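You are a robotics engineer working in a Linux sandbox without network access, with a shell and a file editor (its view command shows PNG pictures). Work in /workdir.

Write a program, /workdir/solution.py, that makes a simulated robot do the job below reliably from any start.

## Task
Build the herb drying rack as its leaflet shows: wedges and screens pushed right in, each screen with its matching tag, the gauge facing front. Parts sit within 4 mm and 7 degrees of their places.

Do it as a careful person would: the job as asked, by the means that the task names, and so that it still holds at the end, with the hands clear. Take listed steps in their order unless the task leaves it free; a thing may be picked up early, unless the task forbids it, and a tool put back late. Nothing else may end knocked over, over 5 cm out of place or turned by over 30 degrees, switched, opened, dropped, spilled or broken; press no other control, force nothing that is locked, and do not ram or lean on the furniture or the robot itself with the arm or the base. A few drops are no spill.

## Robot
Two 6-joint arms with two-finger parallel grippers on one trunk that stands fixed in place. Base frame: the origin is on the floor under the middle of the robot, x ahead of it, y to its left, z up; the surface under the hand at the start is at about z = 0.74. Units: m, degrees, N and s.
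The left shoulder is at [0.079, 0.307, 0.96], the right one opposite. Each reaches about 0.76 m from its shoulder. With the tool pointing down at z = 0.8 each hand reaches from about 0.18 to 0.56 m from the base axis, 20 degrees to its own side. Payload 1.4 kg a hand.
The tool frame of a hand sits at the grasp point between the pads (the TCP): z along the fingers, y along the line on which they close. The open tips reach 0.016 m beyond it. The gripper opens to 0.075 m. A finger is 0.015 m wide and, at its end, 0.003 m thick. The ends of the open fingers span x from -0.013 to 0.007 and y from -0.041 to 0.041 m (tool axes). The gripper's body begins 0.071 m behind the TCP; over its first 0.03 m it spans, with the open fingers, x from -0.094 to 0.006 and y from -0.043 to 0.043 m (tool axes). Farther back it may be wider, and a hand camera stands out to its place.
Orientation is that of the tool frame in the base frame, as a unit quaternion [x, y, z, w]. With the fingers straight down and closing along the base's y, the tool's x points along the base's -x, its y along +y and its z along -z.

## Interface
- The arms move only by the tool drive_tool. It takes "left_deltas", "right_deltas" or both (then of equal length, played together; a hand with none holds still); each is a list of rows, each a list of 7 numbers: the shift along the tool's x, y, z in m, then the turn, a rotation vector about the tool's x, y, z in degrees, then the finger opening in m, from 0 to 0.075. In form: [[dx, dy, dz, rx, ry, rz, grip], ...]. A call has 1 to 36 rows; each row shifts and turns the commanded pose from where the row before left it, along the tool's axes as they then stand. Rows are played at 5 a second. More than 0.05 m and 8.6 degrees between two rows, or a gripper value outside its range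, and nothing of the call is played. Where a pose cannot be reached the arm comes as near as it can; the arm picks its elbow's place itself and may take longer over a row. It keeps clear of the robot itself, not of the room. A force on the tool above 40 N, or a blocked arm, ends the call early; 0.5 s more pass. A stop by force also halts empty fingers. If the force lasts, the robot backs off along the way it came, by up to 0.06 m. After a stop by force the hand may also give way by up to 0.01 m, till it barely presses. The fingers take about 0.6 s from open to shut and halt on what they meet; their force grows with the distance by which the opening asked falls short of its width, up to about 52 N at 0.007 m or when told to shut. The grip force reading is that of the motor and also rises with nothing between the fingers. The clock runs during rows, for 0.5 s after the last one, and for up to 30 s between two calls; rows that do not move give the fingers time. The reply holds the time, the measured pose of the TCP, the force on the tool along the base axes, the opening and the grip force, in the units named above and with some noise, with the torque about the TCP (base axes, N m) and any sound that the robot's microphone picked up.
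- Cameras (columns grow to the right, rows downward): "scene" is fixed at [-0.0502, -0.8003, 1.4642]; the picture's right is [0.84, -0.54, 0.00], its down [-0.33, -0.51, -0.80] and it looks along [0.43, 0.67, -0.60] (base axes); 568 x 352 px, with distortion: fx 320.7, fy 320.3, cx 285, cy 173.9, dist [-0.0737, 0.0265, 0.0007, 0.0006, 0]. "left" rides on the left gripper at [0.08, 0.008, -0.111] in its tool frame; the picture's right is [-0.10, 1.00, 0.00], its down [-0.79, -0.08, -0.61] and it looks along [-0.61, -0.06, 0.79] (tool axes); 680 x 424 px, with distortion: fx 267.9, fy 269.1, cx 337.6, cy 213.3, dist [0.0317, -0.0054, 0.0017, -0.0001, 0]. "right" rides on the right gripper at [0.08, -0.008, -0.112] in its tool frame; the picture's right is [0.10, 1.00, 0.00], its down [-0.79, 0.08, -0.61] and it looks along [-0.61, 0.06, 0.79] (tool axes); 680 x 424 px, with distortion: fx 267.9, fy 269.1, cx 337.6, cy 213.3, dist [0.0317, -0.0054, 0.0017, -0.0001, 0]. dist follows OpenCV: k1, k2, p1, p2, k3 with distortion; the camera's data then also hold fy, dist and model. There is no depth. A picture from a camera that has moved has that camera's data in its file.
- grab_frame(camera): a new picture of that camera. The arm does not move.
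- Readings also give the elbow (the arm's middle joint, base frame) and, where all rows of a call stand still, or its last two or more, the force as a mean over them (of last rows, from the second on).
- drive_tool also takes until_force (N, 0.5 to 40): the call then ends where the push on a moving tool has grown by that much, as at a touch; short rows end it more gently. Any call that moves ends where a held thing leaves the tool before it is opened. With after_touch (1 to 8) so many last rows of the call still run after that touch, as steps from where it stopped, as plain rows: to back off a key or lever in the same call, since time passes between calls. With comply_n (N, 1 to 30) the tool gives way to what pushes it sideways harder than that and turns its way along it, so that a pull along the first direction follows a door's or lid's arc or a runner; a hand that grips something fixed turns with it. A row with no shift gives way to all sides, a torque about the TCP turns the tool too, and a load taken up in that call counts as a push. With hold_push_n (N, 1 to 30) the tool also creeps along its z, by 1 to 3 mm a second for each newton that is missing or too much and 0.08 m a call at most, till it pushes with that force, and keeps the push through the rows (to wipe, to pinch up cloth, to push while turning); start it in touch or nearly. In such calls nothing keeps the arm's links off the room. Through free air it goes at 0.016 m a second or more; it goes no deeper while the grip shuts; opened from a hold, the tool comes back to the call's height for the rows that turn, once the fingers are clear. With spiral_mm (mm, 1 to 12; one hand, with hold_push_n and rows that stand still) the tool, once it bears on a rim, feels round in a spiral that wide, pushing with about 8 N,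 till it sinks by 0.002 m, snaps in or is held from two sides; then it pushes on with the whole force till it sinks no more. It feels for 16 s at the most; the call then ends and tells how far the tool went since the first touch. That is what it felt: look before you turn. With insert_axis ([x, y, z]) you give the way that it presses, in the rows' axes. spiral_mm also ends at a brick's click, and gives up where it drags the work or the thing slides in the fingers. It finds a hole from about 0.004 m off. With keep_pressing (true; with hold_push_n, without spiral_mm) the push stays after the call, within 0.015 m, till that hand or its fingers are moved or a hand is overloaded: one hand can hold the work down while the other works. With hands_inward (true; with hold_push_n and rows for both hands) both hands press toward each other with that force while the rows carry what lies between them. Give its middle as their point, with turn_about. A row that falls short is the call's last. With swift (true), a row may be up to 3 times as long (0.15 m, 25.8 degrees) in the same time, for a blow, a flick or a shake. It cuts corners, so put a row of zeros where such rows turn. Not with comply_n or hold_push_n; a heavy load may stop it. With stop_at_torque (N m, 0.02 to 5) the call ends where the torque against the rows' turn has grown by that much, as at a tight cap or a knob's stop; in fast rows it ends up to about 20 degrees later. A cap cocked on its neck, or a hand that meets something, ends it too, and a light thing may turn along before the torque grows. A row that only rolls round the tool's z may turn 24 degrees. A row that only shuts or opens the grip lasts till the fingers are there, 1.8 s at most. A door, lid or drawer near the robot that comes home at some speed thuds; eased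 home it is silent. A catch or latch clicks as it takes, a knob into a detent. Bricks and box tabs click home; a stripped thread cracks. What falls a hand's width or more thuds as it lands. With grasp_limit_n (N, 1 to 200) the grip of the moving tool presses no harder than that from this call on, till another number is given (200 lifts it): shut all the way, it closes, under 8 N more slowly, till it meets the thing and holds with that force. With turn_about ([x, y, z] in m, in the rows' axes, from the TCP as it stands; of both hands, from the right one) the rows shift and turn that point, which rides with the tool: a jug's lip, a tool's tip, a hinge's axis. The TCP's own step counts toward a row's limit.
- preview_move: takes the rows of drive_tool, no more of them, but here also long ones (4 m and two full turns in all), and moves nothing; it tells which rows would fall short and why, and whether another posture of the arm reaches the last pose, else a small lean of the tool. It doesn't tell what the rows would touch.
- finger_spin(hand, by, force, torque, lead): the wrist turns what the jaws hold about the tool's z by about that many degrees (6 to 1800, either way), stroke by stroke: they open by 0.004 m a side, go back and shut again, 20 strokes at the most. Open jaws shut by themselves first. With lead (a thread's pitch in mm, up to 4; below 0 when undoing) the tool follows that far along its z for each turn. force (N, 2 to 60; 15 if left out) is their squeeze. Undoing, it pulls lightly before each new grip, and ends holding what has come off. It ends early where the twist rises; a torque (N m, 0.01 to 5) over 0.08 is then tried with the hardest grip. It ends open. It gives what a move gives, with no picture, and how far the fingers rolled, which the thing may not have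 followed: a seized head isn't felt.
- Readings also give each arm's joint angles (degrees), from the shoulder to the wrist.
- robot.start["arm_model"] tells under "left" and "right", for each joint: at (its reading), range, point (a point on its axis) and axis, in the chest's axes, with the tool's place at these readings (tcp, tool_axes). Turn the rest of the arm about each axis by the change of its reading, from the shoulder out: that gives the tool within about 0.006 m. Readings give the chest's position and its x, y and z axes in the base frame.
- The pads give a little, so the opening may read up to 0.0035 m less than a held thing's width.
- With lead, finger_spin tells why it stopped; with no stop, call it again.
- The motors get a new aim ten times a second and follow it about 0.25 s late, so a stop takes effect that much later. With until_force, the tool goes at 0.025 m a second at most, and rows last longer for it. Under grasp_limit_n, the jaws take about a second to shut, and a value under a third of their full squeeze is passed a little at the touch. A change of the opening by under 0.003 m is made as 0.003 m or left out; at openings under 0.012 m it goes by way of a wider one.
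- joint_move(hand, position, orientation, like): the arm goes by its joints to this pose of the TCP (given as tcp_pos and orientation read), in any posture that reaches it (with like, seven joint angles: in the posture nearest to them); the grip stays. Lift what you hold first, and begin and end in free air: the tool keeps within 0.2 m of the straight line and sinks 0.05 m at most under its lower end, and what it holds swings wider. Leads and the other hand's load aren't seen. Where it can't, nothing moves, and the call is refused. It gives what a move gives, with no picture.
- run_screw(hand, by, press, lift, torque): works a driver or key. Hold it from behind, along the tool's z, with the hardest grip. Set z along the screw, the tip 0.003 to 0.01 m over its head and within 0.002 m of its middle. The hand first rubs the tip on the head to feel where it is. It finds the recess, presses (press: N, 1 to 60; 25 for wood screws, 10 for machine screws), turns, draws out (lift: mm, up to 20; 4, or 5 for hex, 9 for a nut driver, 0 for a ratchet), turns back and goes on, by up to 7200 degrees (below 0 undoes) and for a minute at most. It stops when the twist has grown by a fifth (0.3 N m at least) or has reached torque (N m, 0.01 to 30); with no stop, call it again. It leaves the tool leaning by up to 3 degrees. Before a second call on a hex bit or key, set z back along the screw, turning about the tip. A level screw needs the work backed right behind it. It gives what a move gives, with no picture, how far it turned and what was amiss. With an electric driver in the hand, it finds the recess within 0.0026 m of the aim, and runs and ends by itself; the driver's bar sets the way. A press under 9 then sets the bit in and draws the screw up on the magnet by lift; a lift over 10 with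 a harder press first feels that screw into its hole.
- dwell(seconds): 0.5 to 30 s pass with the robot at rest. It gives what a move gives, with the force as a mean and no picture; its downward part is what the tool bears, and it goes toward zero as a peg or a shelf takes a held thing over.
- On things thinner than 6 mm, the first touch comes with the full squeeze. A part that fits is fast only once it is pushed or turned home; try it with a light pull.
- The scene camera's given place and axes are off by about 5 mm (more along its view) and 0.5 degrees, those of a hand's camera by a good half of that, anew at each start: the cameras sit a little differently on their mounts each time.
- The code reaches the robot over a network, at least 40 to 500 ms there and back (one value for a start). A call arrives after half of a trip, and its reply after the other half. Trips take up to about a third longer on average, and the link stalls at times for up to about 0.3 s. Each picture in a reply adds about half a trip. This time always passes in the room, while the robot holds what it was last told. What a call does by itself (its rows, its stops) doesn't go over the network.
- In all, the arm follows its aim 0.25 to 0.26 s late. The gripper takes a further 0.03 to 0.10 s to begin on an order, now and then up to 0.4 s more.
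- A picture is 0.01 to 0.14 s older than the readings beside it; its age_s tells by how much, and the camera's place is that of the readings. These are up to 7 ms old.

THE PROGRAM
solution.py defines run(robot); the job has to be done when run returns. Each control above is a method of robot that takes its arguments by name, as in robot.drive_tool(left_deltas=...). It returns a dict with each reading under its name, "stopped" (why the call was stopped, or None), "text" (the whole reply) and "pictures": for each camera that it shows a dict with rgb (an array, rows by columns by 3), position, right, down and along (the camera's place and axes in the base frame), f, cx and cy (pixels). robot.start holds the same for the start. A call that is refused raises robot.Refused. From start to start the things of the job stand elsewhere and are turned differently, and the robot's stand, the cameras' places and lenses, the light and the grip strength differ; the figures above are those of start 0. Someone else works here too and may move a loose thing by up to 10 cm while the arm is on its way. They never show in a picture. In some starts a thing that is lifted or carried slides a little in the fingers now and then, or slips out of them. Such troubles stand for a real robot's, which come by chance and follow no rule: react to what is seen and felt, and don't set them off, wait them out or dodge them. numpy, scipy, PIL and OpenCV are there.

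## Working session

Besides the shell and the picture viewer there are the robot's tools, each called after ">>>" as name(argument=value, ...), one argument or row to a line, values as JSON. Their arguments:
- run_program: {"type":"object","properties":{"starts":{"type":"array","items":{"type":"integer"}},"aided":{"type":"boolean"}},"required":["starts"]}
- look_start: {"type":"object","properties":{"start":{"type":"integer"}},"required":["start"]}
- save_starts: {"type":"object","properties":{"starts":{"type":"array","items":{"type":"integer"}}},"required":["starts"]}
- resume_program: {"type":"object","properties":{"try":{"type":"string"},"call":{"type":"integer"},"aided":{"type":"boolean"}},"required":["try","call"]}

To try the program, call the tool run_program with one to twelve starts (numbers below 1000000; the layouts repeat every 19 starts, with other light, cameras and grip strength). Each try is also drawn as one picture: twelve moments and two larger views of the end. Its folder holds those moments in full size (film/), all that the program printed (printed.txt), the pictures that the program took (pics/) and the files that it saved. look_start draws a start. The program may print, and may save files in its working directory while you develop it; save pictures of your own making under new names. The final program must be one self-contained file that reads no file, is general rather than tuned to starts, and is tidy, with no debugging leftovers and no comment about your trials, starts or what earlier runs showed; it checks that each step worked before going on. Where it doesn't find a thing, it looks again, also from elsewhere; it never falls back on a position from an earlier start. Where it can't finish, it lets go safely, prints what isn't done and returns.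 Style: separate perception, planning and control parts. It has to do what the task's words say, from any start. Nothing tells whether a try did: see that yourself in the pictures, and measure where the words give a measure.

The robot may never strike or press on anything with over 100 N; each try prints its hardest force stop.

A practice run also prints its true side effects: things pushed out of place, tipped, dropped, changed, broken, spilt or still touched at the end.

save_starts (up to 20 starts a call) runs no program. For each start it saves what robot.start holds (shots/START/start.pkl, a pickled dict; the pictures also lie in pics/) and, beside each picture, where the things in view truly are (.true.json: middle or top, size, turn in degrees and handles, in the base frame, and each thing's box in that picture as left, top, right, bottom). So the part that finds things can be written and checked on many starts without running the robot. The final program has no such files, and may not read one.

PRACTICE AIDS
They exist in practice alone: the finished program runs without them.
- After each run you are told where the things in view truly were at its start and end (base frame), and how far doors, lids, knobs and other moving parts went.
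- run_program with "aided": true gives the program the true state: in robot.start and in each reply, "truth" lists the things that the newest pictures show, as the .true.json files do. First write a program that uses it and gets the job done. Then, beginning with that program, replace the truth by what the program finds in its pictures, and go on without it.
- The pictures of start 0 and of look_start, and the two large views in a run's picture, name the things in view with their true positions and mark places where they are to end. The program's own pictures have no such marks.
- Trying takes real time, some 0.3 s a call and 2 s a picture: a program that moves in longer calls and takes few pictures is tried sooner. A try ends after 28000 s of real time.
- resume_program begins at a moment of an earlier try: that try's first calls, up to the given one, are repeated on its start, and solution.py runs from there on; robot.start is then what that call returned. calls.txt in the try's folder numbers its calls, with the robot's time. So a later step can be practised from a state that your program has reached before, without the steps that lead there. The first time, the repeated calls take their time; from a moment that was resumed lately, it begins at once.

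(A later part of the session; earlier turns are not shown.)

View /workdir/v/scenes_b.png

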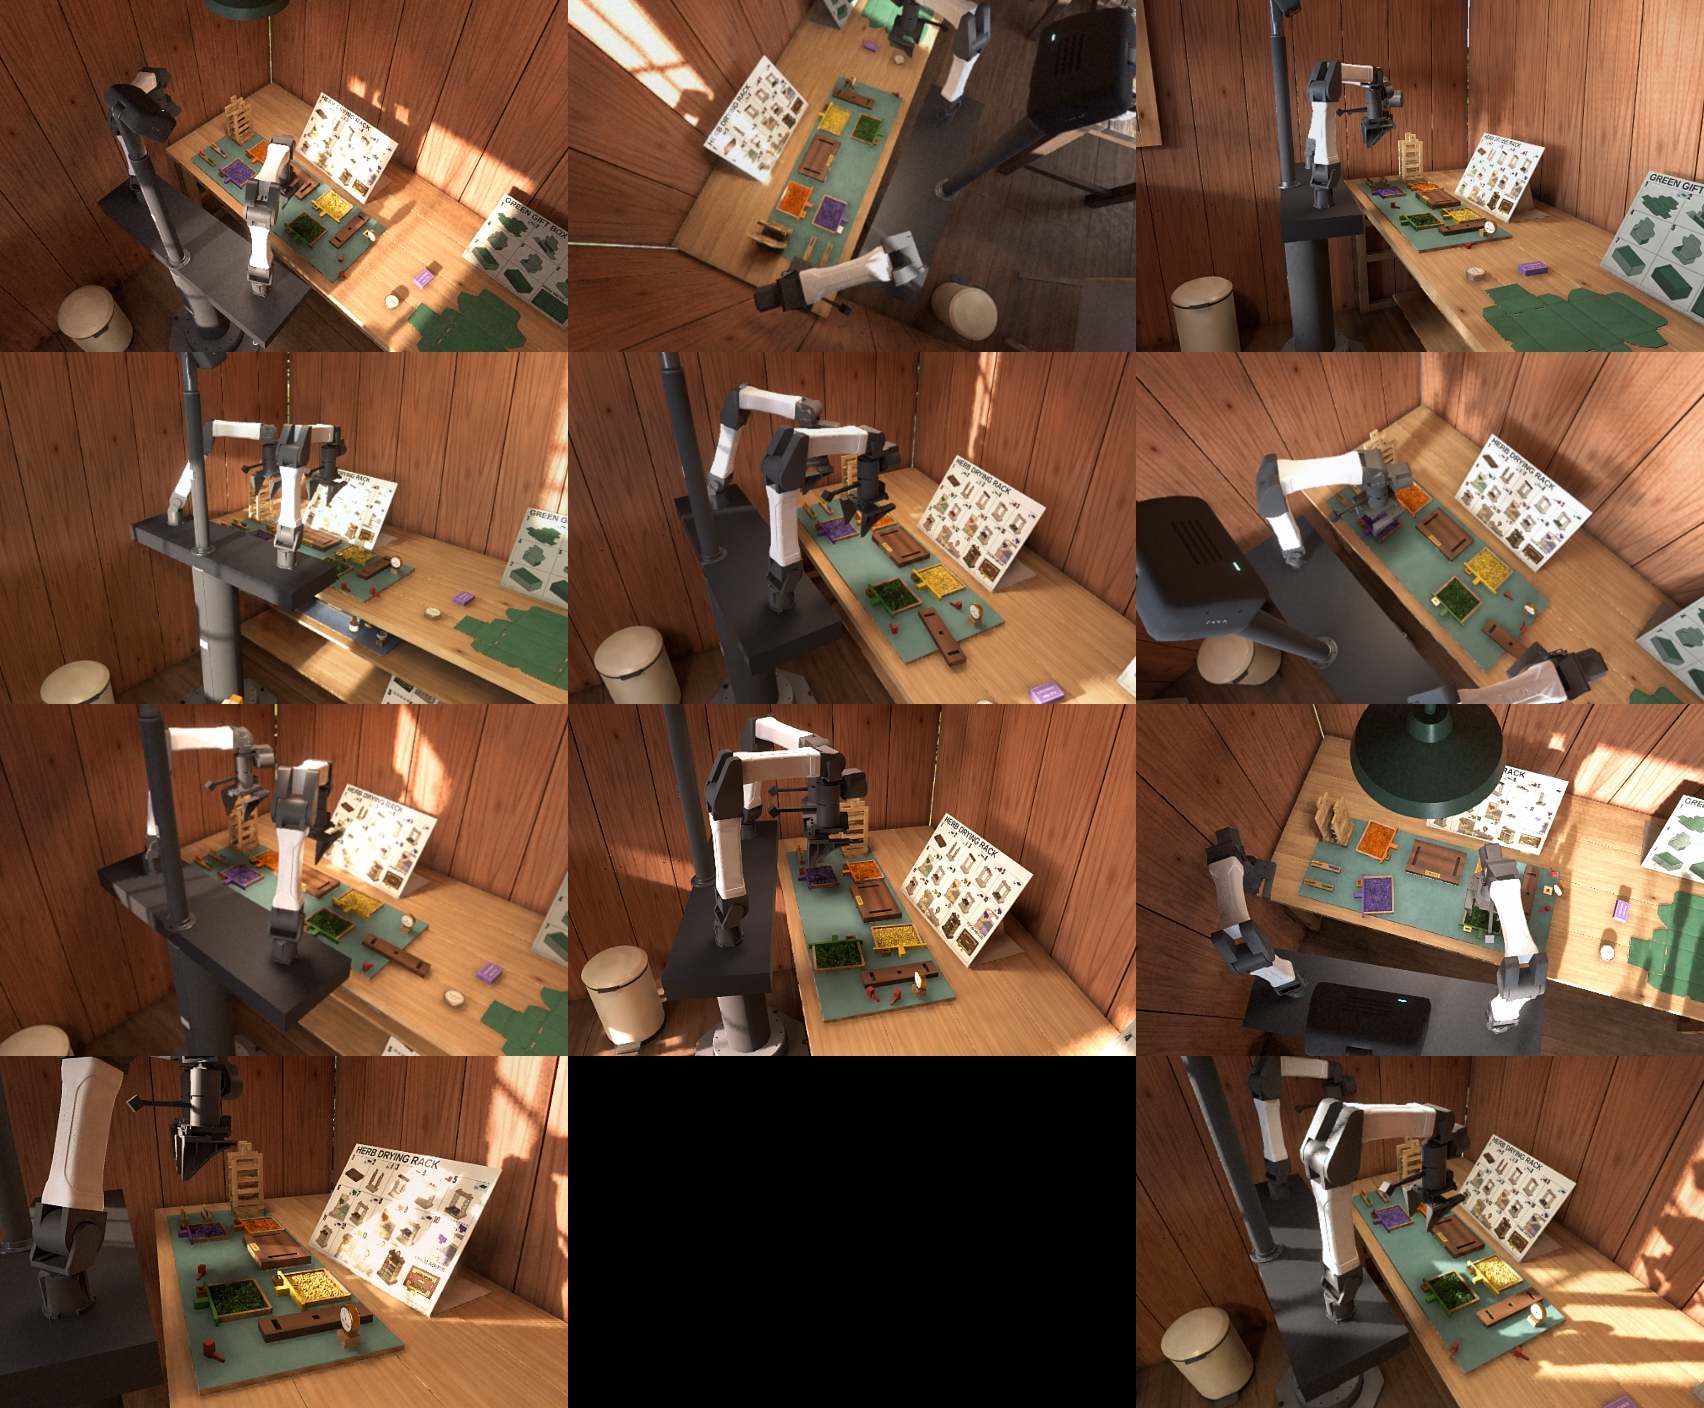

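```bash
cd /workdir; cat > tab.py <<'E'
import json,pickle,numpy as np
nom={}
for i in range(19):
    T={}
    for c in ['scene','left','right']:
        for t in json.load(open(f'shots/{i}/pics/000_{c}.true.json'))['things']:
            T[(t['name'],tuple(t['centre']))]=t
    bs=[t for t in T.values() if t['name']=='teal work board']
    if bs: b=bs[0]
    else:
        b=dict([t for t in T.values() if t['name']=='rack base'][0]); a=np.radians(b['yaw']+90)
        b['centre']=list(np.round(np.array(b['centre'])-0.075*np.array([np.cos(a),np.sin(a),0]),3))
    d=pickle.load(open(f'shots/{i}/start.pkl','rb'))
    a=np.radians(b['yaw']+90); R=np.array([[np.cos(a),np.sin(a)],[-np.sin(a),np.cos(a)]])
    print('==',i,'board',[float(x) for x in b['centre']],b['yaw'],'L',d['left_tcp_pos'],'R',d['right_tcp_pos'],len(T))
    for t in sorted(T.values(),key=lambda t:t['name']):
        if t['name']=='teal work board': continue
        p=R@(np.array(t['centre'][:2])-b['centre'][:2])
        yaw=(t['yaw']-b['yaw']+180)%360-180
        key=(t['name'],abs(yaw)>90 and t['name']=='side frame')
        if i==0: nom[key]=(p,yaw)
        if t['name']=='wedge key' or key not in nom or np.linalg.norm(nom[key][0]-p)>0.005 or abs(nom[key][1]-yaw)>1:
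            print('   %-18s'%t['name'],np.round(p,3),t['centre'],'yaw',yaw,'tilt',t['tilt'],t['foot_top_z'])
E
python3 tab.py
```

```text
== 0 board [0.452, -0.122, 0.757] -95.0 L [0.2974, 0.401, 0.9899] R [0.3073, -0.2471, 0.9927] 16
   wedge key          [-0.012 -0.454] [0.4, -0.573, 0.752] yaw -148.0 tilt 0 [0.74, 0.764]
   wedge key          [-0.163 -0.373] [0.257, -0.479, 0.764] yaw 122.0 tilt 0 [0.752, 0.776]
== 1 board [0.406, -0.108, 0.757] -90.0 L [0.2681, 0.0551, 0.993] R [0.3344, -0.2096, 0.9925] 16
   top bar            [-0.008 -0.42 ] [0.398, -0.528, 0.76] yaw -153.0 tilt 0 [0.752, 0.768]
   wedge key          [-0.189 -0.346] [0.217, -0.454, 0.747] yaw 58.0 tilt 90 [0.74, 0.754]
   wedge key          [-0.127 -0.425] [0.279, -0.533, 0.764] yaw 157.0 tilt 0 [0.752, 0.776]
== 2 board [0.435, -0.058, 0.757] -85.0 L [0.2589, 0.0895, 0.9924] R [0.2857, -0.1725, 0.9927] 16
   wedge key          [-0.167 -0.316] [0.296, -0.387, 0.764] yaw 136.0 tilt 0 [0.752, 0.776]
   wedge key          [-0.068 -0.401] [0.402, -0.463, 0.764] yaw 91.0 tilt 0 [0.752, 0.776]
== 3 board [0.495, -0.036, 0.757] -90.0 L [0.2529, 0.1047, 1.0195] R [0.2711, -0.4488, 1.0274] 16
   nettle screen      [-0.076 -0.148] [0.419, -0.184, 0.76] yaw 89.0 tilt 0 [0.752, 0.768]
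   plantain salve tin [-0.072 -0.631] [0.423, -0.667, 0.749] yaw 0.0 tilt 0 [0.74, 0.758]
   wedge key          [-0.021 -0.031] [0.474, -0.067, 0.764] yaw 171.0 tilt 0 [0.752, 0.776]
   wedge key          [-0.021 -0.416] [0.474, -0.452, 0.764] yaw 121.0 tilt 0 [0.752, 0.776]Traceback (most recent call last):
  File "/workdir/tab.py", line 11, in <module>
    b=dict([t for t in T.values() if t['name']=='rack base'][0]); a=np.radians(b['yaw']+90)
           ~~~~~~~~~~~~~~~~~~~~~~~~~~~~~~~~~~~~~~~~~~~~~~~~~^^^
IndexError: list index out of range
```

```bash
cd /workdir; python3 -c "
import json
for c in ['scene','left','right']:
    for t in json.load(open(f'shots/4/pics/000_{c}.true.json'))['things']: print(c,t['name'],t['centre'],t['yaw'],t['tilt'],t['size'])
"
```

```text
scene side frame [0.575, 0.399, 0.872] -92.0 0 [0.022, 0.1, 0.231]
scene side frame [0.573, 0.347, 0.872] 88.0 0 [0.022, 0.1, 0.231]
scene top bar [0.359, -0.396, 0.76] -172.0 0 [0.196, 0.048, 0.016]
scene wedge key [0.338, -0.034, 0.764] 64.0 0 [0.037, 0.014, 0.024]
scene wedge key [0.578, -0.452, 0.747] 8.0 90 [0.037, 0.014, 0.024]
scene humidity gauge [0.542, -0.3, 0.783] -14.0 0 [0.044, 0.014, 0.062]
scene nettle screen [0.386, -0.19, 0.76] -92.0 0 [0.152, 0.136, 0.016]
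scene nettle tag [0.368, 0.35, 0.771] -92.0 0 [0.036, 0.004, 0.028]
scene calendula screen [0.561, 0.214, 0.76] -92.0 0 [0.152, 0.136, 0.016]
scene calendula tag [0.37, 0.412, 0.771] -92.0 0 [0.036, 0.004, 0.028]
scene lavender screen [0.384, 0.212, 0.76] -119.0 0 [0.152, 0.136, 0.016]
scene lavender tag [0.438, 0.347, 0.771] -92.0 0 [0.036, 0.004, 0.028]
scene chamomile screen [0.546, -0.196, 0.76] -92.0 0 [0.152, 0.136, 0.016]
scene chamomile tag [0.44, 0.409, 0.771] -92.0 0 [0.036, 0.004, 0.028]
scene plantain salve tin [0.373, -0.616, 0.749] -92.0 0 [0.053, 0.053, 0.018]
scene wrapped soap [0.532, -0.651, 0.749] -8.0 0 [0.07, 0.044, 0.018]
left side frame [0.575, 0.399, 0.872] -92.0 0 [0.022, 0.1, 0.231]
left side frame [0.573, 0.347, 0.872] 88.0 0 [0.022, 0.1, 0.231]
left top bar [0.359, -0.396, 0.76] -172.0 0 [0.196, 0.048, 0.016]
left wedge key [0.338, -0.034, 0.764] 64.0 0 [0.037, 0.014, 0.024]
left wedge key [0.578, -0.452, 0.747] 8.0 90 [0.037, 0.014, 0.024]
left humidity gauge [0.542, -0.3, 0.783] -14.0 0 [0.044, 0.014, 0.062]
left nettle screen [0.386, -0.19, 0.76] -92.0 0 [0.152, 0.136, 0.016]
left nettle tag [0.368, 0.35, 0.771] -92.0 0 [0.036, 0.004, 0.028]
left calendula screen [0.561, 0.214, 0.76] -92.0 0 [0.152, 0.136, 0.016]
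left calendula tag [0.37, 0.412, 0.771] -92.0 0 [0.036, 0.004, 0.028]
left lavender screen [0.384, 0.212, 0.76] -119.0 0 [0.152, 0.136, 0.016]
left lavender tag [0.438, 0.347, 0.771] -92.0 0 [0.036, 0.004, 0.028]
left chamomile screen [0.546, -0.196, 0.76] -92.0 0 [0.152, 0.136, 0.016]
left chamomile tag [0.44, 0.409, 0.771] -92.0 0 [0.036, 0.004, 0.028]
left plantain salve tin [0.373, -0.616, 0.749] -92.0 0 [0.053, 0.053, 0.018]
left wrapped soap [0.532, -0.651, 0.749] -8.0 0 [0.07, 0.044, 0.018]
right side frame [0.575, 0.399, 0.872] -92.0 0 [0.022, 0.1, 0.231]
right side frame [0.573, 0.347, 0.872] 88.0 0 [0.022, 0.1, 0.231]
right top bar [0.359, -0.396, 0.76] -172.0 0 [0.196, 0.048, 0.016]
right wedge key [0.338, -0.034, 0.764] 64.0 0 [0.037, 0.014, 0.024]
right wedge key [0.578, -0.452, 0.747] 8.0 90 [0.037, 0.014, 0.024]
right humidity gauge [0.542, -0.3, 0.783] -14.0 0 [0.044, 0.014, 0.062]
right nettle screen [0.386, -0.19, 0.76] -92.0 0 [0.152, 0.136, 0.016]
right nettle tag [0.368, 0.35, 0.771] -92.0 0 [0.036, 0.004, 0.028]
right calendula screen [0.561, 0.214, 0.76] -92.0 0 [0.152, 0.136, 0.016]
right calendula tag [0.37, 0.412, 0.771] -92.0 0 [0.036, 0.004, 0.028]
right lavender screen [0.384, 0.212, 0.76] -119.0 0 [0.152, 0.136, 0.016]
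right lavender tag [0.438, 0.347, 0.771] -92.0 0 [0.036, 0.004, 0.028]
right chamomile screen [0.546, -0.196, 0.76] -92.0 0 [0.152, 0.136, 0.016]
right chamomile tag [0.44, 0.409, 0.771] -92.0 0 [0.036, 0.004, 0.028]
right plantain salve tin [0.373, -0.616, 0.749] -92.0 0 [0.053, 0.053, 0.018]
right wrapped soap [0.532, -0.651, 0.749] -8.0 0 [0.07, 0.044, 0.018]
```

```bash
cd /workdir; python3 - <<'E'
s=open('tab.py').read()
s=s.replace("""[t for t in T.values() if t['name']=='rack base'][0]); a""","""[t for t in T.values() if t['name']=='side frame' and t['yaw']<0][0]); a""").replace("-0.075*np.array([np.cos(a),np.sin(a),0])","-0.089*np.array([np.cos(a),np.sin(a),0])-0.391*np.array([-np.sin(a),np.cos(a),0])")
s=s.replace("if t['name']=='teal work board': continue","if t['name'] in('teal work board','plantain salve tin','wrapped soap'): continue").replace("print('==',i,","print('==',i,bool(bs),")
open('tab.py','w').write(s)
E
python3 tab.py | tail -n +15
```

```text
== 4 False board [0.472, 0.011, 0.872] -92.0 L [0.2362, 0.4913, 1.0283] R [0.2829, -0.431, 0.9899] 16
   humidity gauge     [ 0.081 -0.308] [0.542, -0.3, 0.783] yaw 78.0 tilt 0 [0.752, 0.814]
   lavender screen    [-0.095  0.198] [0.384, 0.212, 0.76] yaw -27.0 tilt 0 [0.752, 0.768]
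   top bar            [-0.099 -0.411] [0.359, -0.396, 0.76] yaw -80.0 tilt 0 [0.752, 0.768]
   wedge key          [-0.132 -0.05 ] [0.338, -0.034, 0.764] yaw 156.0 tilt 0 [0.752, 0.776]
   wedge key          [ 0.122 -0.459] [0.578, -0.452, 0.747] yaw 100.0 tilt 90 [0.74, 0.754]
== 5 False board [0.509, -0.094, 0.872] -92.0 L [0.2871, 0.425, 0.9926] R [0.2294, -0.4947, 0.9919] 14
   humidity gauge     [ 0.076 -0.395] [0.571, -0.491, 0.788] yaw 0.0 tilt 0 [0.757, 0.819]
   wedge key          [-0.16 -0.35] [0.337, -0.438, 0.764] yaw -120.0 tilt 0 [0.752, 0.776]
   wedge key          [-0.111 -0.466] [0.382, -0.556, 0.747] yaw -103.0 tilt 90 [0.74, 0.754]
== 6 True board [0.437, -0.032, 0.757] -90.0 L [0.2412, 0.1271, 1.0335] R [0.2629, -0.0733, 0.9925] 16
   wedge key          [-0.155 -0.019] [0.282, -0.051, 0.764] yaw -87.0 tilt 0 [0.752, 0.776]
   wedge key          [-0.074 -0.427] [0.363, -0.459, 0.764] yaw 85.0 tilt 0 [0.752, 0.776]
== 7 True board [0.428, -0.138, 0.757] -91.0 L [0.2718, 0.0368, 0.9942] R [0.3288, -0.2177, 0.9924] 16
   humidity gauge     [-0.086 -0.445] [0.334, -0.581, 0.758] yaw 78.0 tilt 63 [0.724, 0.791]
   nettle screen      [-0.089 -0.206] [0.335, -0.342, 0.76] yaw -74.0 tilt 0 [0.752, 0.768]
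   wedge key          [-0.095 -0.075] [0.332, -0.211, 0.764] yaw 109.0 tilt 0 [0.752, 0.776]
   wedge key          [ 0.12  -0.391] [0.541, -0.531, 0.764] yaw -62.0 tilt 0 [0.752, 0.776]
== 8 False board [0.481, -0.069, 0.872] -95.0 L [0.2828, 0.432, 0.9906] R [0.2358, -0.4894, 0.9942] 15
   humidity gauge     [ 0.084 -0.439] [0.526, -0.514, 0.771] yaw -6.0 tilt 0 [0.74, 0.802]
   top bar            [ 0.046 -0.329] [0.498, -0.401, 0.76] yaw 90.0 tilt 0 [0.752, 0.768]
   wedge key          [-0.144 -0.391] [0.303, -0.446, 0.764] yaw -135.0 tilt 0 [0.752, 0.776]
   wedge key          [ 0.184 -0.358] [0.633, -0.442, 0.747] yaw 5.0 tilt 90 [0.74, 0.754]
== 9 True board [0.481, -0.048, 0.757] -96.0 L [0.2764, 0.4413, 0.9908] R [0.2897, -0.1658, 0.9925] 16
   humidity gauge     [ 0.075 -0.42 ] [0.512, -0.474, 0.783] yaw -16.0 tilt 0 [0.752, 0.814]
   wedge key          [-0.068 -0.39 ] [0.373, -0.429, 0.764] yaw -76.0 tilt 0 [0.752, 0.776]
   wedge key          [-0.118 -0.443] [0.317, -0.476, 0.759] yaw -170.0 tilt 26 [0.74, 0.778]
== 10 False board [0.405, 0.048, 0.872] -88.0 L [0.2429, 0.4834, 0.9911] R [0.2765, -0.4403, 1.0153] 16
   chamomile screen   [ 0.099 -0.194] [0.511, -0.142, 0.76] yaw 179.0 tilt 0 [0.752, 0.768]
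   wedge key          [-0.123 -0.427] [0.297, -0.383, 0.764] yaw -109.0 tilt 0 [0.752, 0.776]
   wedge key          [ 0.114 -0.392] [0.533, -0.34, 0.764] yaw -8.0 tilt 0 [0.752, 0.776]
== 11 True board [0.452, -0.074, 0.757] -87.0 L [0.3041, 0.1352, 0.9927] R [0.2485, -0.1096, 1.0243] 16
   calendula screen   [0.099 0.218] [0.539, 0.149, 0.76] yaw 13.0 tilt 0 [0.752, 0.768]
   humidity gauge     [ 0.086 -0.427] [0.56, -0.496, 0.783] yaw 25.0 tilt 0 [0.752, 0.814]
   wedge key          [-0.103 -0.007] [0.349, -0.086, 0.764] yaw -129.0 tilt 0 [0.752, 0.776]
   wedge key          [ 0.008 -0.443] [0.483, -0.516, 0.747] yaw -89.0 tilt 90 [0.74, 0.754]
== 12 True board [0.381, -0.126, 0.757] -95.0 L [0.2728, -0.0019, 0.9935] R [0.3006, -0.2552, 1.0135] 16
   wedge key          [-0.154 -0.342] [0.198, -0.453, 0.764] yaw 176.0 tilt 0 [0.752, 0.776]
   wedge key          [-0.115 -0.434] [0.229, -0.548, 0.764] yaw 179.0 tilt 0 [0.752, 0.776]
== 13 True board [0.473, -0.136, 0.757] -94.0 L [0.2706, 0.0397, 0.9932] R [0.3018, -0.2546, 0.9926] 16
   top bar            [-0.035 -0.396] [0.41, -0.529, 0.76] yaw -9.0 tilt 0 [0.752, 0.768]
   wedge key          [-0.137 -0.314] [0.314, -0.44, 0.764] yaw -6.0 tilt 0 [0.752, 0.776]
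   wedge key          [ 0.071 -0.318] [0.522, -0.458, 0.764] yaw 19.0 tilt 0 [0.752, 0.776]
== 14 True board [0.445, 0.069, 0.757] -89.0 L [0.2856, 0.173, 0.9925] R [0.2872, -0.4267, 0.9907] 16
   top bar            [-0.045 -0.424] [0.407, -0.356, 0.76] yaw -174.0 tilt 0 [0.752, 0.768]
   wedge key          [ 0.071 -0.319] [0.522, -0.249, 0.764] yaw -174.0 tilt 0 [0.752, 0.776]
   wedge key          [ 0.031 -0.419] [0.483, -0.349, 0.764] yaw -63.0 tilt 0 [0.752, 0.776]
== 15 True board [0.402, -0.023, 0.757] -90.0 L [0.298, 0.1482, 1.0257] R [0.2958, -0.1556, 0.9925] 15
   top bar            [-0.045 -0.433] [0.357, -0.456, 0.76] yaw 8.0 tilt 7 [0.74, 0.779]
   wedge key          [-0.138 -0.404] [0.264, -0.427, 0.764] yaw -99.0 tilt 0 [0.752, 0.776]
== 16 True board [0.399, -0.049, 0.757] -84.0 L [0.2674, 0.0566, 0.9931] R [0.2752, -0.1888, 1.0287] 16
   chamomile screen   [ 0.088 -0.196] [0.507, -0.235, 0.76] yaw 85.0 tilt 0 [0.752, 0.768]
   nettle screen      [-0.089 -0.21 ] [0.332, -0.267, 0.76] yaw -95.0 tilt 0 [0.752, 0.768]
   wedge key          [ 0.012 -0.408] [0.454, -0.453, 0.764] yaw 132.0 tilt 0 [0.752, 0.776]
   wedge key          [-0.035 -0.387] [0.405, -0.438, 0.764] yaw -150.0 tilt 0 [0.752, 0.776]
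== 17 True board [0.484, -0.04, 0.757] -97.0 L [0.275, 0.4435, 0.9917] R [0.3331, -0.2105, 0.9924] 16
   calendula screen   [0.098 0.214] [0.607, 0.161, 0.76] yaw 85.0 tilt 0 [0.752, 0.768]
   humidity gauge     [ 0.089 -0.426] [0.52, -0.474, 0.783] yaw -50.0 tilt 0 [0.752, 0.814]
   lavender screen    [-0.098  0.173] [0.408, 0.144, 0.76] yaw -71.0 tilt 0 [0.752, 0.768]
   wedge key          [ 0.016 -0.398] [0.451, -0.437, 0.764] yaw 31.0 tilt 0 [0.752, 0.776]
   wedge key          [ 0.158 -0.4  ] [0.592, -0.456, 0.764] yaw -64.0 tilt 0 [0.752, 0.776]
== 18 True board [0.414, 0.0, 0.757] -96.0 L [0.3, 0.1457, 0.9927] R [0.2676, -0.0513, 0.9925] 16
   wedge key          [-0.117 -0.075] [0.29, -0.062, 0.764] yaw 152.0 tilt 0 [0.752, 0.776]
   wedge key          [-0.128 -0.367] [0.248, -0.352, 0.764] yaw -142.0 tilt 0 [0.752, 0.776]
```

```bash
cd /workdir; mkdir -p dev; cat > dev/explib.py <<'E'
import numpy as np, cv2, pickle, json
from scipy.spatial.transform import Rotation as Rot
def T_of(R,p):
    T=np.eye(4); T[:3,:3]=R; T[:3,3]=p; return T
def pose(rep,h):
    return T_of(Rot.from_quat(rep[h+'_orientation']).as_matrix(),rep[h+'_tcp_pos'])
def tool(p,yaw=0,pitch=0,roll=0):
    """pitch 0: down, 90: fingers ahead"""
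    D=np.diag([-1.,1,-1])
    R=Rot.from_euler('z',yaw,degrees=True).as_matrix()@Rot.from_euler('y',-pitch,degrees=True).as_matrix()@D@Rot.from_euler('z',roll,degrees=True).as_matrix()
    return T_of(R,p)
class Ex:
    def __init__(s,robot):
        s.r=robot; s.last=robot.start; s.cmd={h:pose(robot.start,h) for h in('left','right')}
        s.grip={h:0.075 for h in s.cmd}; s.log=[]; s.n=0
    def rec(s,kind,rep,**k):
        d={a:b for a,b in rep.items() if a!='pictures'}
        d['pics']={c:{a:b for a,b in p.items()} for c,p in rep.get('pictures',{}).items()} if kind=='grab' else list(rep.get('pictures',{}))
        d['kind']=kind; d['cmd']={h:s.cmd[h].copy() for h in s.cmd}; d.update(k); s.log.append(d)
        if 'left_tcp_pos' in rep or 'right_tcp_pos' in rep: s.last={**s.last,**rep}
    def rows(s,h,T,step=0.03,ang=6,grip=None):
        A=s.cmd[h]; g=s.grip[h] if grip is None else grip
        rv=Rot.from_matrix(A[:3,:3].T@T[:3,:3]).as_rotvec(); d=T[:3,3]-A[:3,3]
        n=max(1,int(np.ceil(max(np.linalg.norm(d)/step,np.degrees(np.linalg.norm(rv))/ang))))
        out=[]; R=A[:3,:3]
        for i in range(n):
            out.append([float(x) for x in list(R.T@d/n)+list(np.degrees(rv/n))+[g]])
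            R=R@Rot.from_rotvec(rv/n).as_matrix()
        return out
    def go(s,h,T,step=0.03,ang=6,grip=None,still=1,**k):
        rows=s.rows(h,T,step,ang,grip); g=rows[0][6]; rows+=[[0,0,0,0,0,0,g]]*still
        for i in range(0,len(rows),36):
            rep=s.r.drive_tool(**{h+'_deltas':rows[i:i+36]},**k)
        s.cmd[h]=T.copy(); s.grip[h]=g; s.rec('move',rep,hand=h)
        M=pose(rep,h)
        print(h,'go',np.round(T[:3,3],3),'err mm',np.round((M[:3,3]-T[:3,3])*1e3,1),'deg',np.round(Rot.from_matrix(M[:3,:3]@T[:3,:3].T).as_rotvec(degrees=True),1),'F',rep[h+'_force'],'q',rep[h+'_joint angles'],rep['stopped'])
        return rep
    def grab(s,c,name=None):
        rep=s.r.grab_frame(camera=c); s.rec('grab',rep,name=name,state={a:b for a,b in s.last.items() if a not in('pictures','text','truth')}); return rep
    def save(s):
        pickle.dump(s.log,open('log.pkl','wb'))
E
cat dev/explib.py > solution.py; cat >> solution.py <<'E'
def run(robot):
    e=Ex(robot)
    h='right'
    rep=e.go(h,tool([0.35,-0.2,1.0]))
    print(rep['text']); print(rep.keys(), rep['pictures'].keys())
    rep=e.go(h,tool([0.50,-0.15,1.0],0,50))
    rep=e.grab(h); print(rep['text'], rep.keys())
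    e.go(h,tool([0.58,-0.15,1.0],0,60)); e.grab(h)
    e.grab('scene')
    e.save()
E
```

```text
(no output)
```

>>> run_program(
  starts=[0],
  aided=true,
)

```text
start 0: the program ran to its end; ended at 7 s after 6 calls; force stops 0; side effects: none; picture: runs/002_start0/film.png
truly, at the start (base frame, m): side frame middle [0.575, 0.26, 0.872], turned -95.0 degrees; side frame middle [0.57, 0.208, 0.872], turned 85.0 degrees; top bar middle [0.474, -0.455, 0.76], turned -5.0 degrees; wedge key middle [0.4, -0.573, 0.752], turned 117.0 degrees; wedge key middle [0.257, -0.479, 0.764], turned 27.0 degrees; humidity gauge middle [0.498, -0.523, 0.788], turned -95.0 degrees; nettle screen middle [0.357, -0.32, 0.76], turned -95.0 degrees; nettle tag middle [0.366, 0.22, 0.771], turned -95.0 degrees; calendula screen middle [0.551, 0.075, 0.76], turned -95.0 degrees; calendula tag middle [0.371, 0.282, 0.771], turned -95.0 degrees; lavender screen middle [0.392, 0.089, 0.76], turned -95.0 degrees; lavender tag middle [0.435, 0.214, 0.771], turned -95.0 degrees; chamomile screen middle [0.516, -0.334, 0.76], turned -95.0 degrees; chamomile tag middle [0.441, 0.276, 0.771], turned -95.0 degrees; teal work board middle [0.452, -0.122, 0.757], turned -95.0 degrees; rack base middle [0.527, -0.129, 0.765], turned -95.0 degrees
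truly, at the end (base frame, m): side frame middle [0.575, 0.26, 0.872], turned -95.0 degrees; side frame middle [0.57, 0.208, 0.872], turned 85.0 degrees; top bar middle [0.474, -0.455, 0.76], turned -5.0 degrees; wedge key middle [0.4, -0.573, 0.752], turned 117.0 degrees; wedge key middle [0.257, -0.479, 0.764], turned 27.0 degrees; humidity gauge middle [0.498, -0.523, 0.788], turned -95.0 degrees; nettle screen middle [0.357, -0.32, 0.76], turned -95.0 degrees; nettle tag middle [0.366, 0.22, 0.771], turned -95.0 degrees; calendula screen middle [0.551, 0.075, 0.76], turned -95.0 degrees; calendula tag middle [0.371, 0.282, 0.771], turned -95.0 degrees; lavender screen middle [0.392, 0.089, 0.76], turned -95.0 degrees; lavender tag middle [0.435, 0.214, 0.771], turned -95.0 degrees; chamomile screen middle [0.516, -0.334, 0.76], turned -95.0 degrees; rack base middle [0.527, -0.129, 0.765], turned -95.0 degrees; herb drying rack leaflet middle [0.76, -0.136, 0.873], turned -98.0 degrees; teal work board middle [0.452, -0.122, 0.757], turned -95.0 degrees
right go [ 0.35 -0.2   1.  ] err mm [ 0.4 -0.2  0. ] deg [ 0.2  0.  -0.1] F [-2.2, -0.1, -0.5] q [16.5, 17.2, 0.0, 80.1, 82.6, 89.8, 16.6] None
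time: 1.5
left_tcp_pos: [0.2973, 0.4011, 0.9899]
left_orientation: [-0.001, 1.0, 0.006, -0.003]
left_force: [-0.2, -0.1, 0.4]
left_moment: [-0.02, 0.0, 0.03]
left_grip_width: 0.075
left_finger_force: 0.1
left_joint angles: [-19.4, 5.9, 0.0, 96.2, 77.9, 90.7, -19.3]
left_elbow: [0.1042, 0.3161, 1.2232]
right_tcp_pos: [0.3504, -0.2002, 1.0]
right_orientation: [0.001, 1.0, 0.002, 0.0]
right_force: [-2.2, -0.1, -0.5]
right_moment: [0.01, -0.03, -0.03]
right_grip_width: 0.075
right_finger_force: 0.0
right_joint angles: [16.5, 17.2, 0.0, 80.1, 82.6, 89.8, 16.6]
right_elbow: [0.154, -0.2721, 1.212]
right joints allow a turn about the tool's z of: [100.0, -140.0]
chest position: [-0.0, 0.0, 0.96]
chest axes: [[1.0, 0.0, 0.0], [0.0, 1.0, 0.0], [0.0, 0.0, 1.0]]
dict_keys(['stopped', 'text', 'time', 'left_tcp_pos', 'left_orientation', 'left_force', 'left_moment', 'left_grip_width', 'left_finger_force', 'left_joint angles', 'left_elbow', 'right_tcp_pos', 'right_orientation', 'right_force', 'right_moment', 'right_grip_width', 'right_finger_force', 'right_joint angles', 'right_elbow', "right joints allow a turn about the tool's z of", 'chest position', 'chest axes', 'truth', 'pictures']) dict_keys([])
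right go [ 0.5  -0.15  1.  ] err mm [-0.3  0.6  0.9] deg [ 0.   0.2 -0.1] F [-1.6, 0.8, 0.8] q [23.8, 10.4, 0.0, 99.7, 22.6, 108.0, 16.0] None
taken dict_keys(['stopped', 'text', 'taken', 'truth', 'pictures'])
right go [ 0.58 -0.15  1.  ] err mm [-2.2  1.4  0. ] deg [-0.1  0.3  0.1] F [-2.7, -1.0, 0.3] q [20.9, 20.7, 0.0, 93.5, 7.8, 107.8, 10.9] None
```

```bash
cd /workdir; ls -R runs/002_start0 | head -50; cat runs/002_start0/calls.txt; python3 -c "
import pickle,cv2
L=pickle.load(open('runs/002_start0/log.pkl','rb'))
n=0
for d in L:
    if d['kind']=='grab':
        for c,p in d['pics'].items():
            im=p['rgb'][::-1,::-1,::-1] if c!='scene' else p['rgb'][:,:,::-1]
            cv2.imwrite(f'v/g{n}.png',cv2.resize(im,None,fx=2.4,fy=2.4,interpolation=cv2.INTER_CUBIC)); n+=1
        print([t for t in d['truth'] if 'leaf' in t['name']])
"
```

```text
runs/002_start0:
calls.txt
film
film.png
log.pkl
pics
printed.txt
solution.py

runs/002_start0/film:
00_0s.png
01_0s.png
02_6s.png
03_6s.png
04_6s.png
05_6s.png
06_7s.png
07_7s.png
08_7s.png
09_7s.png
10_7s.png
11_7s.png

runs/002_start0/pics:
000_left.json
000_left.png
000_right.json
000_right.png
000_scene.json
000_scene.png
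003_right.json
003_right.png
006_right.json
006_right.png
007_scene.json
007_scene.png
1 1.5 s drive_tool
2 4.3 s drive_tool
3 4.5 s grab_frame
4 6.2 s drive_tool
5 6.4 s grab_frame
6 6.8 s grab_frame
[{'name': 'herb drying rack leaflet', 'centre': [0.76, -0.136, 0.873], 'size': [0.42, 0.193, 0.265], 'yaw': -98.0, 'tilt': 0, 'foot_top_z': [0.74, 1.005]}]
[{'name': 'herb drying rack leaflet', 'centre': [0.76, -0.136, 0.873], 'size': [0.42, 0.193, 0.265], 'yaw': -98.0, 'tilt': 0, 'foot_top_z': [0.74, 1.005]}]
[{'name': 'herb drying rack leaflet', 'centre': [0.76, -0.136, 0.873], 'size': [0.42, 0.193, 0.265], 'yaw': -98.0, 'tilt': 0, 'foot_top_z': [0.74, 1.005]}]
```

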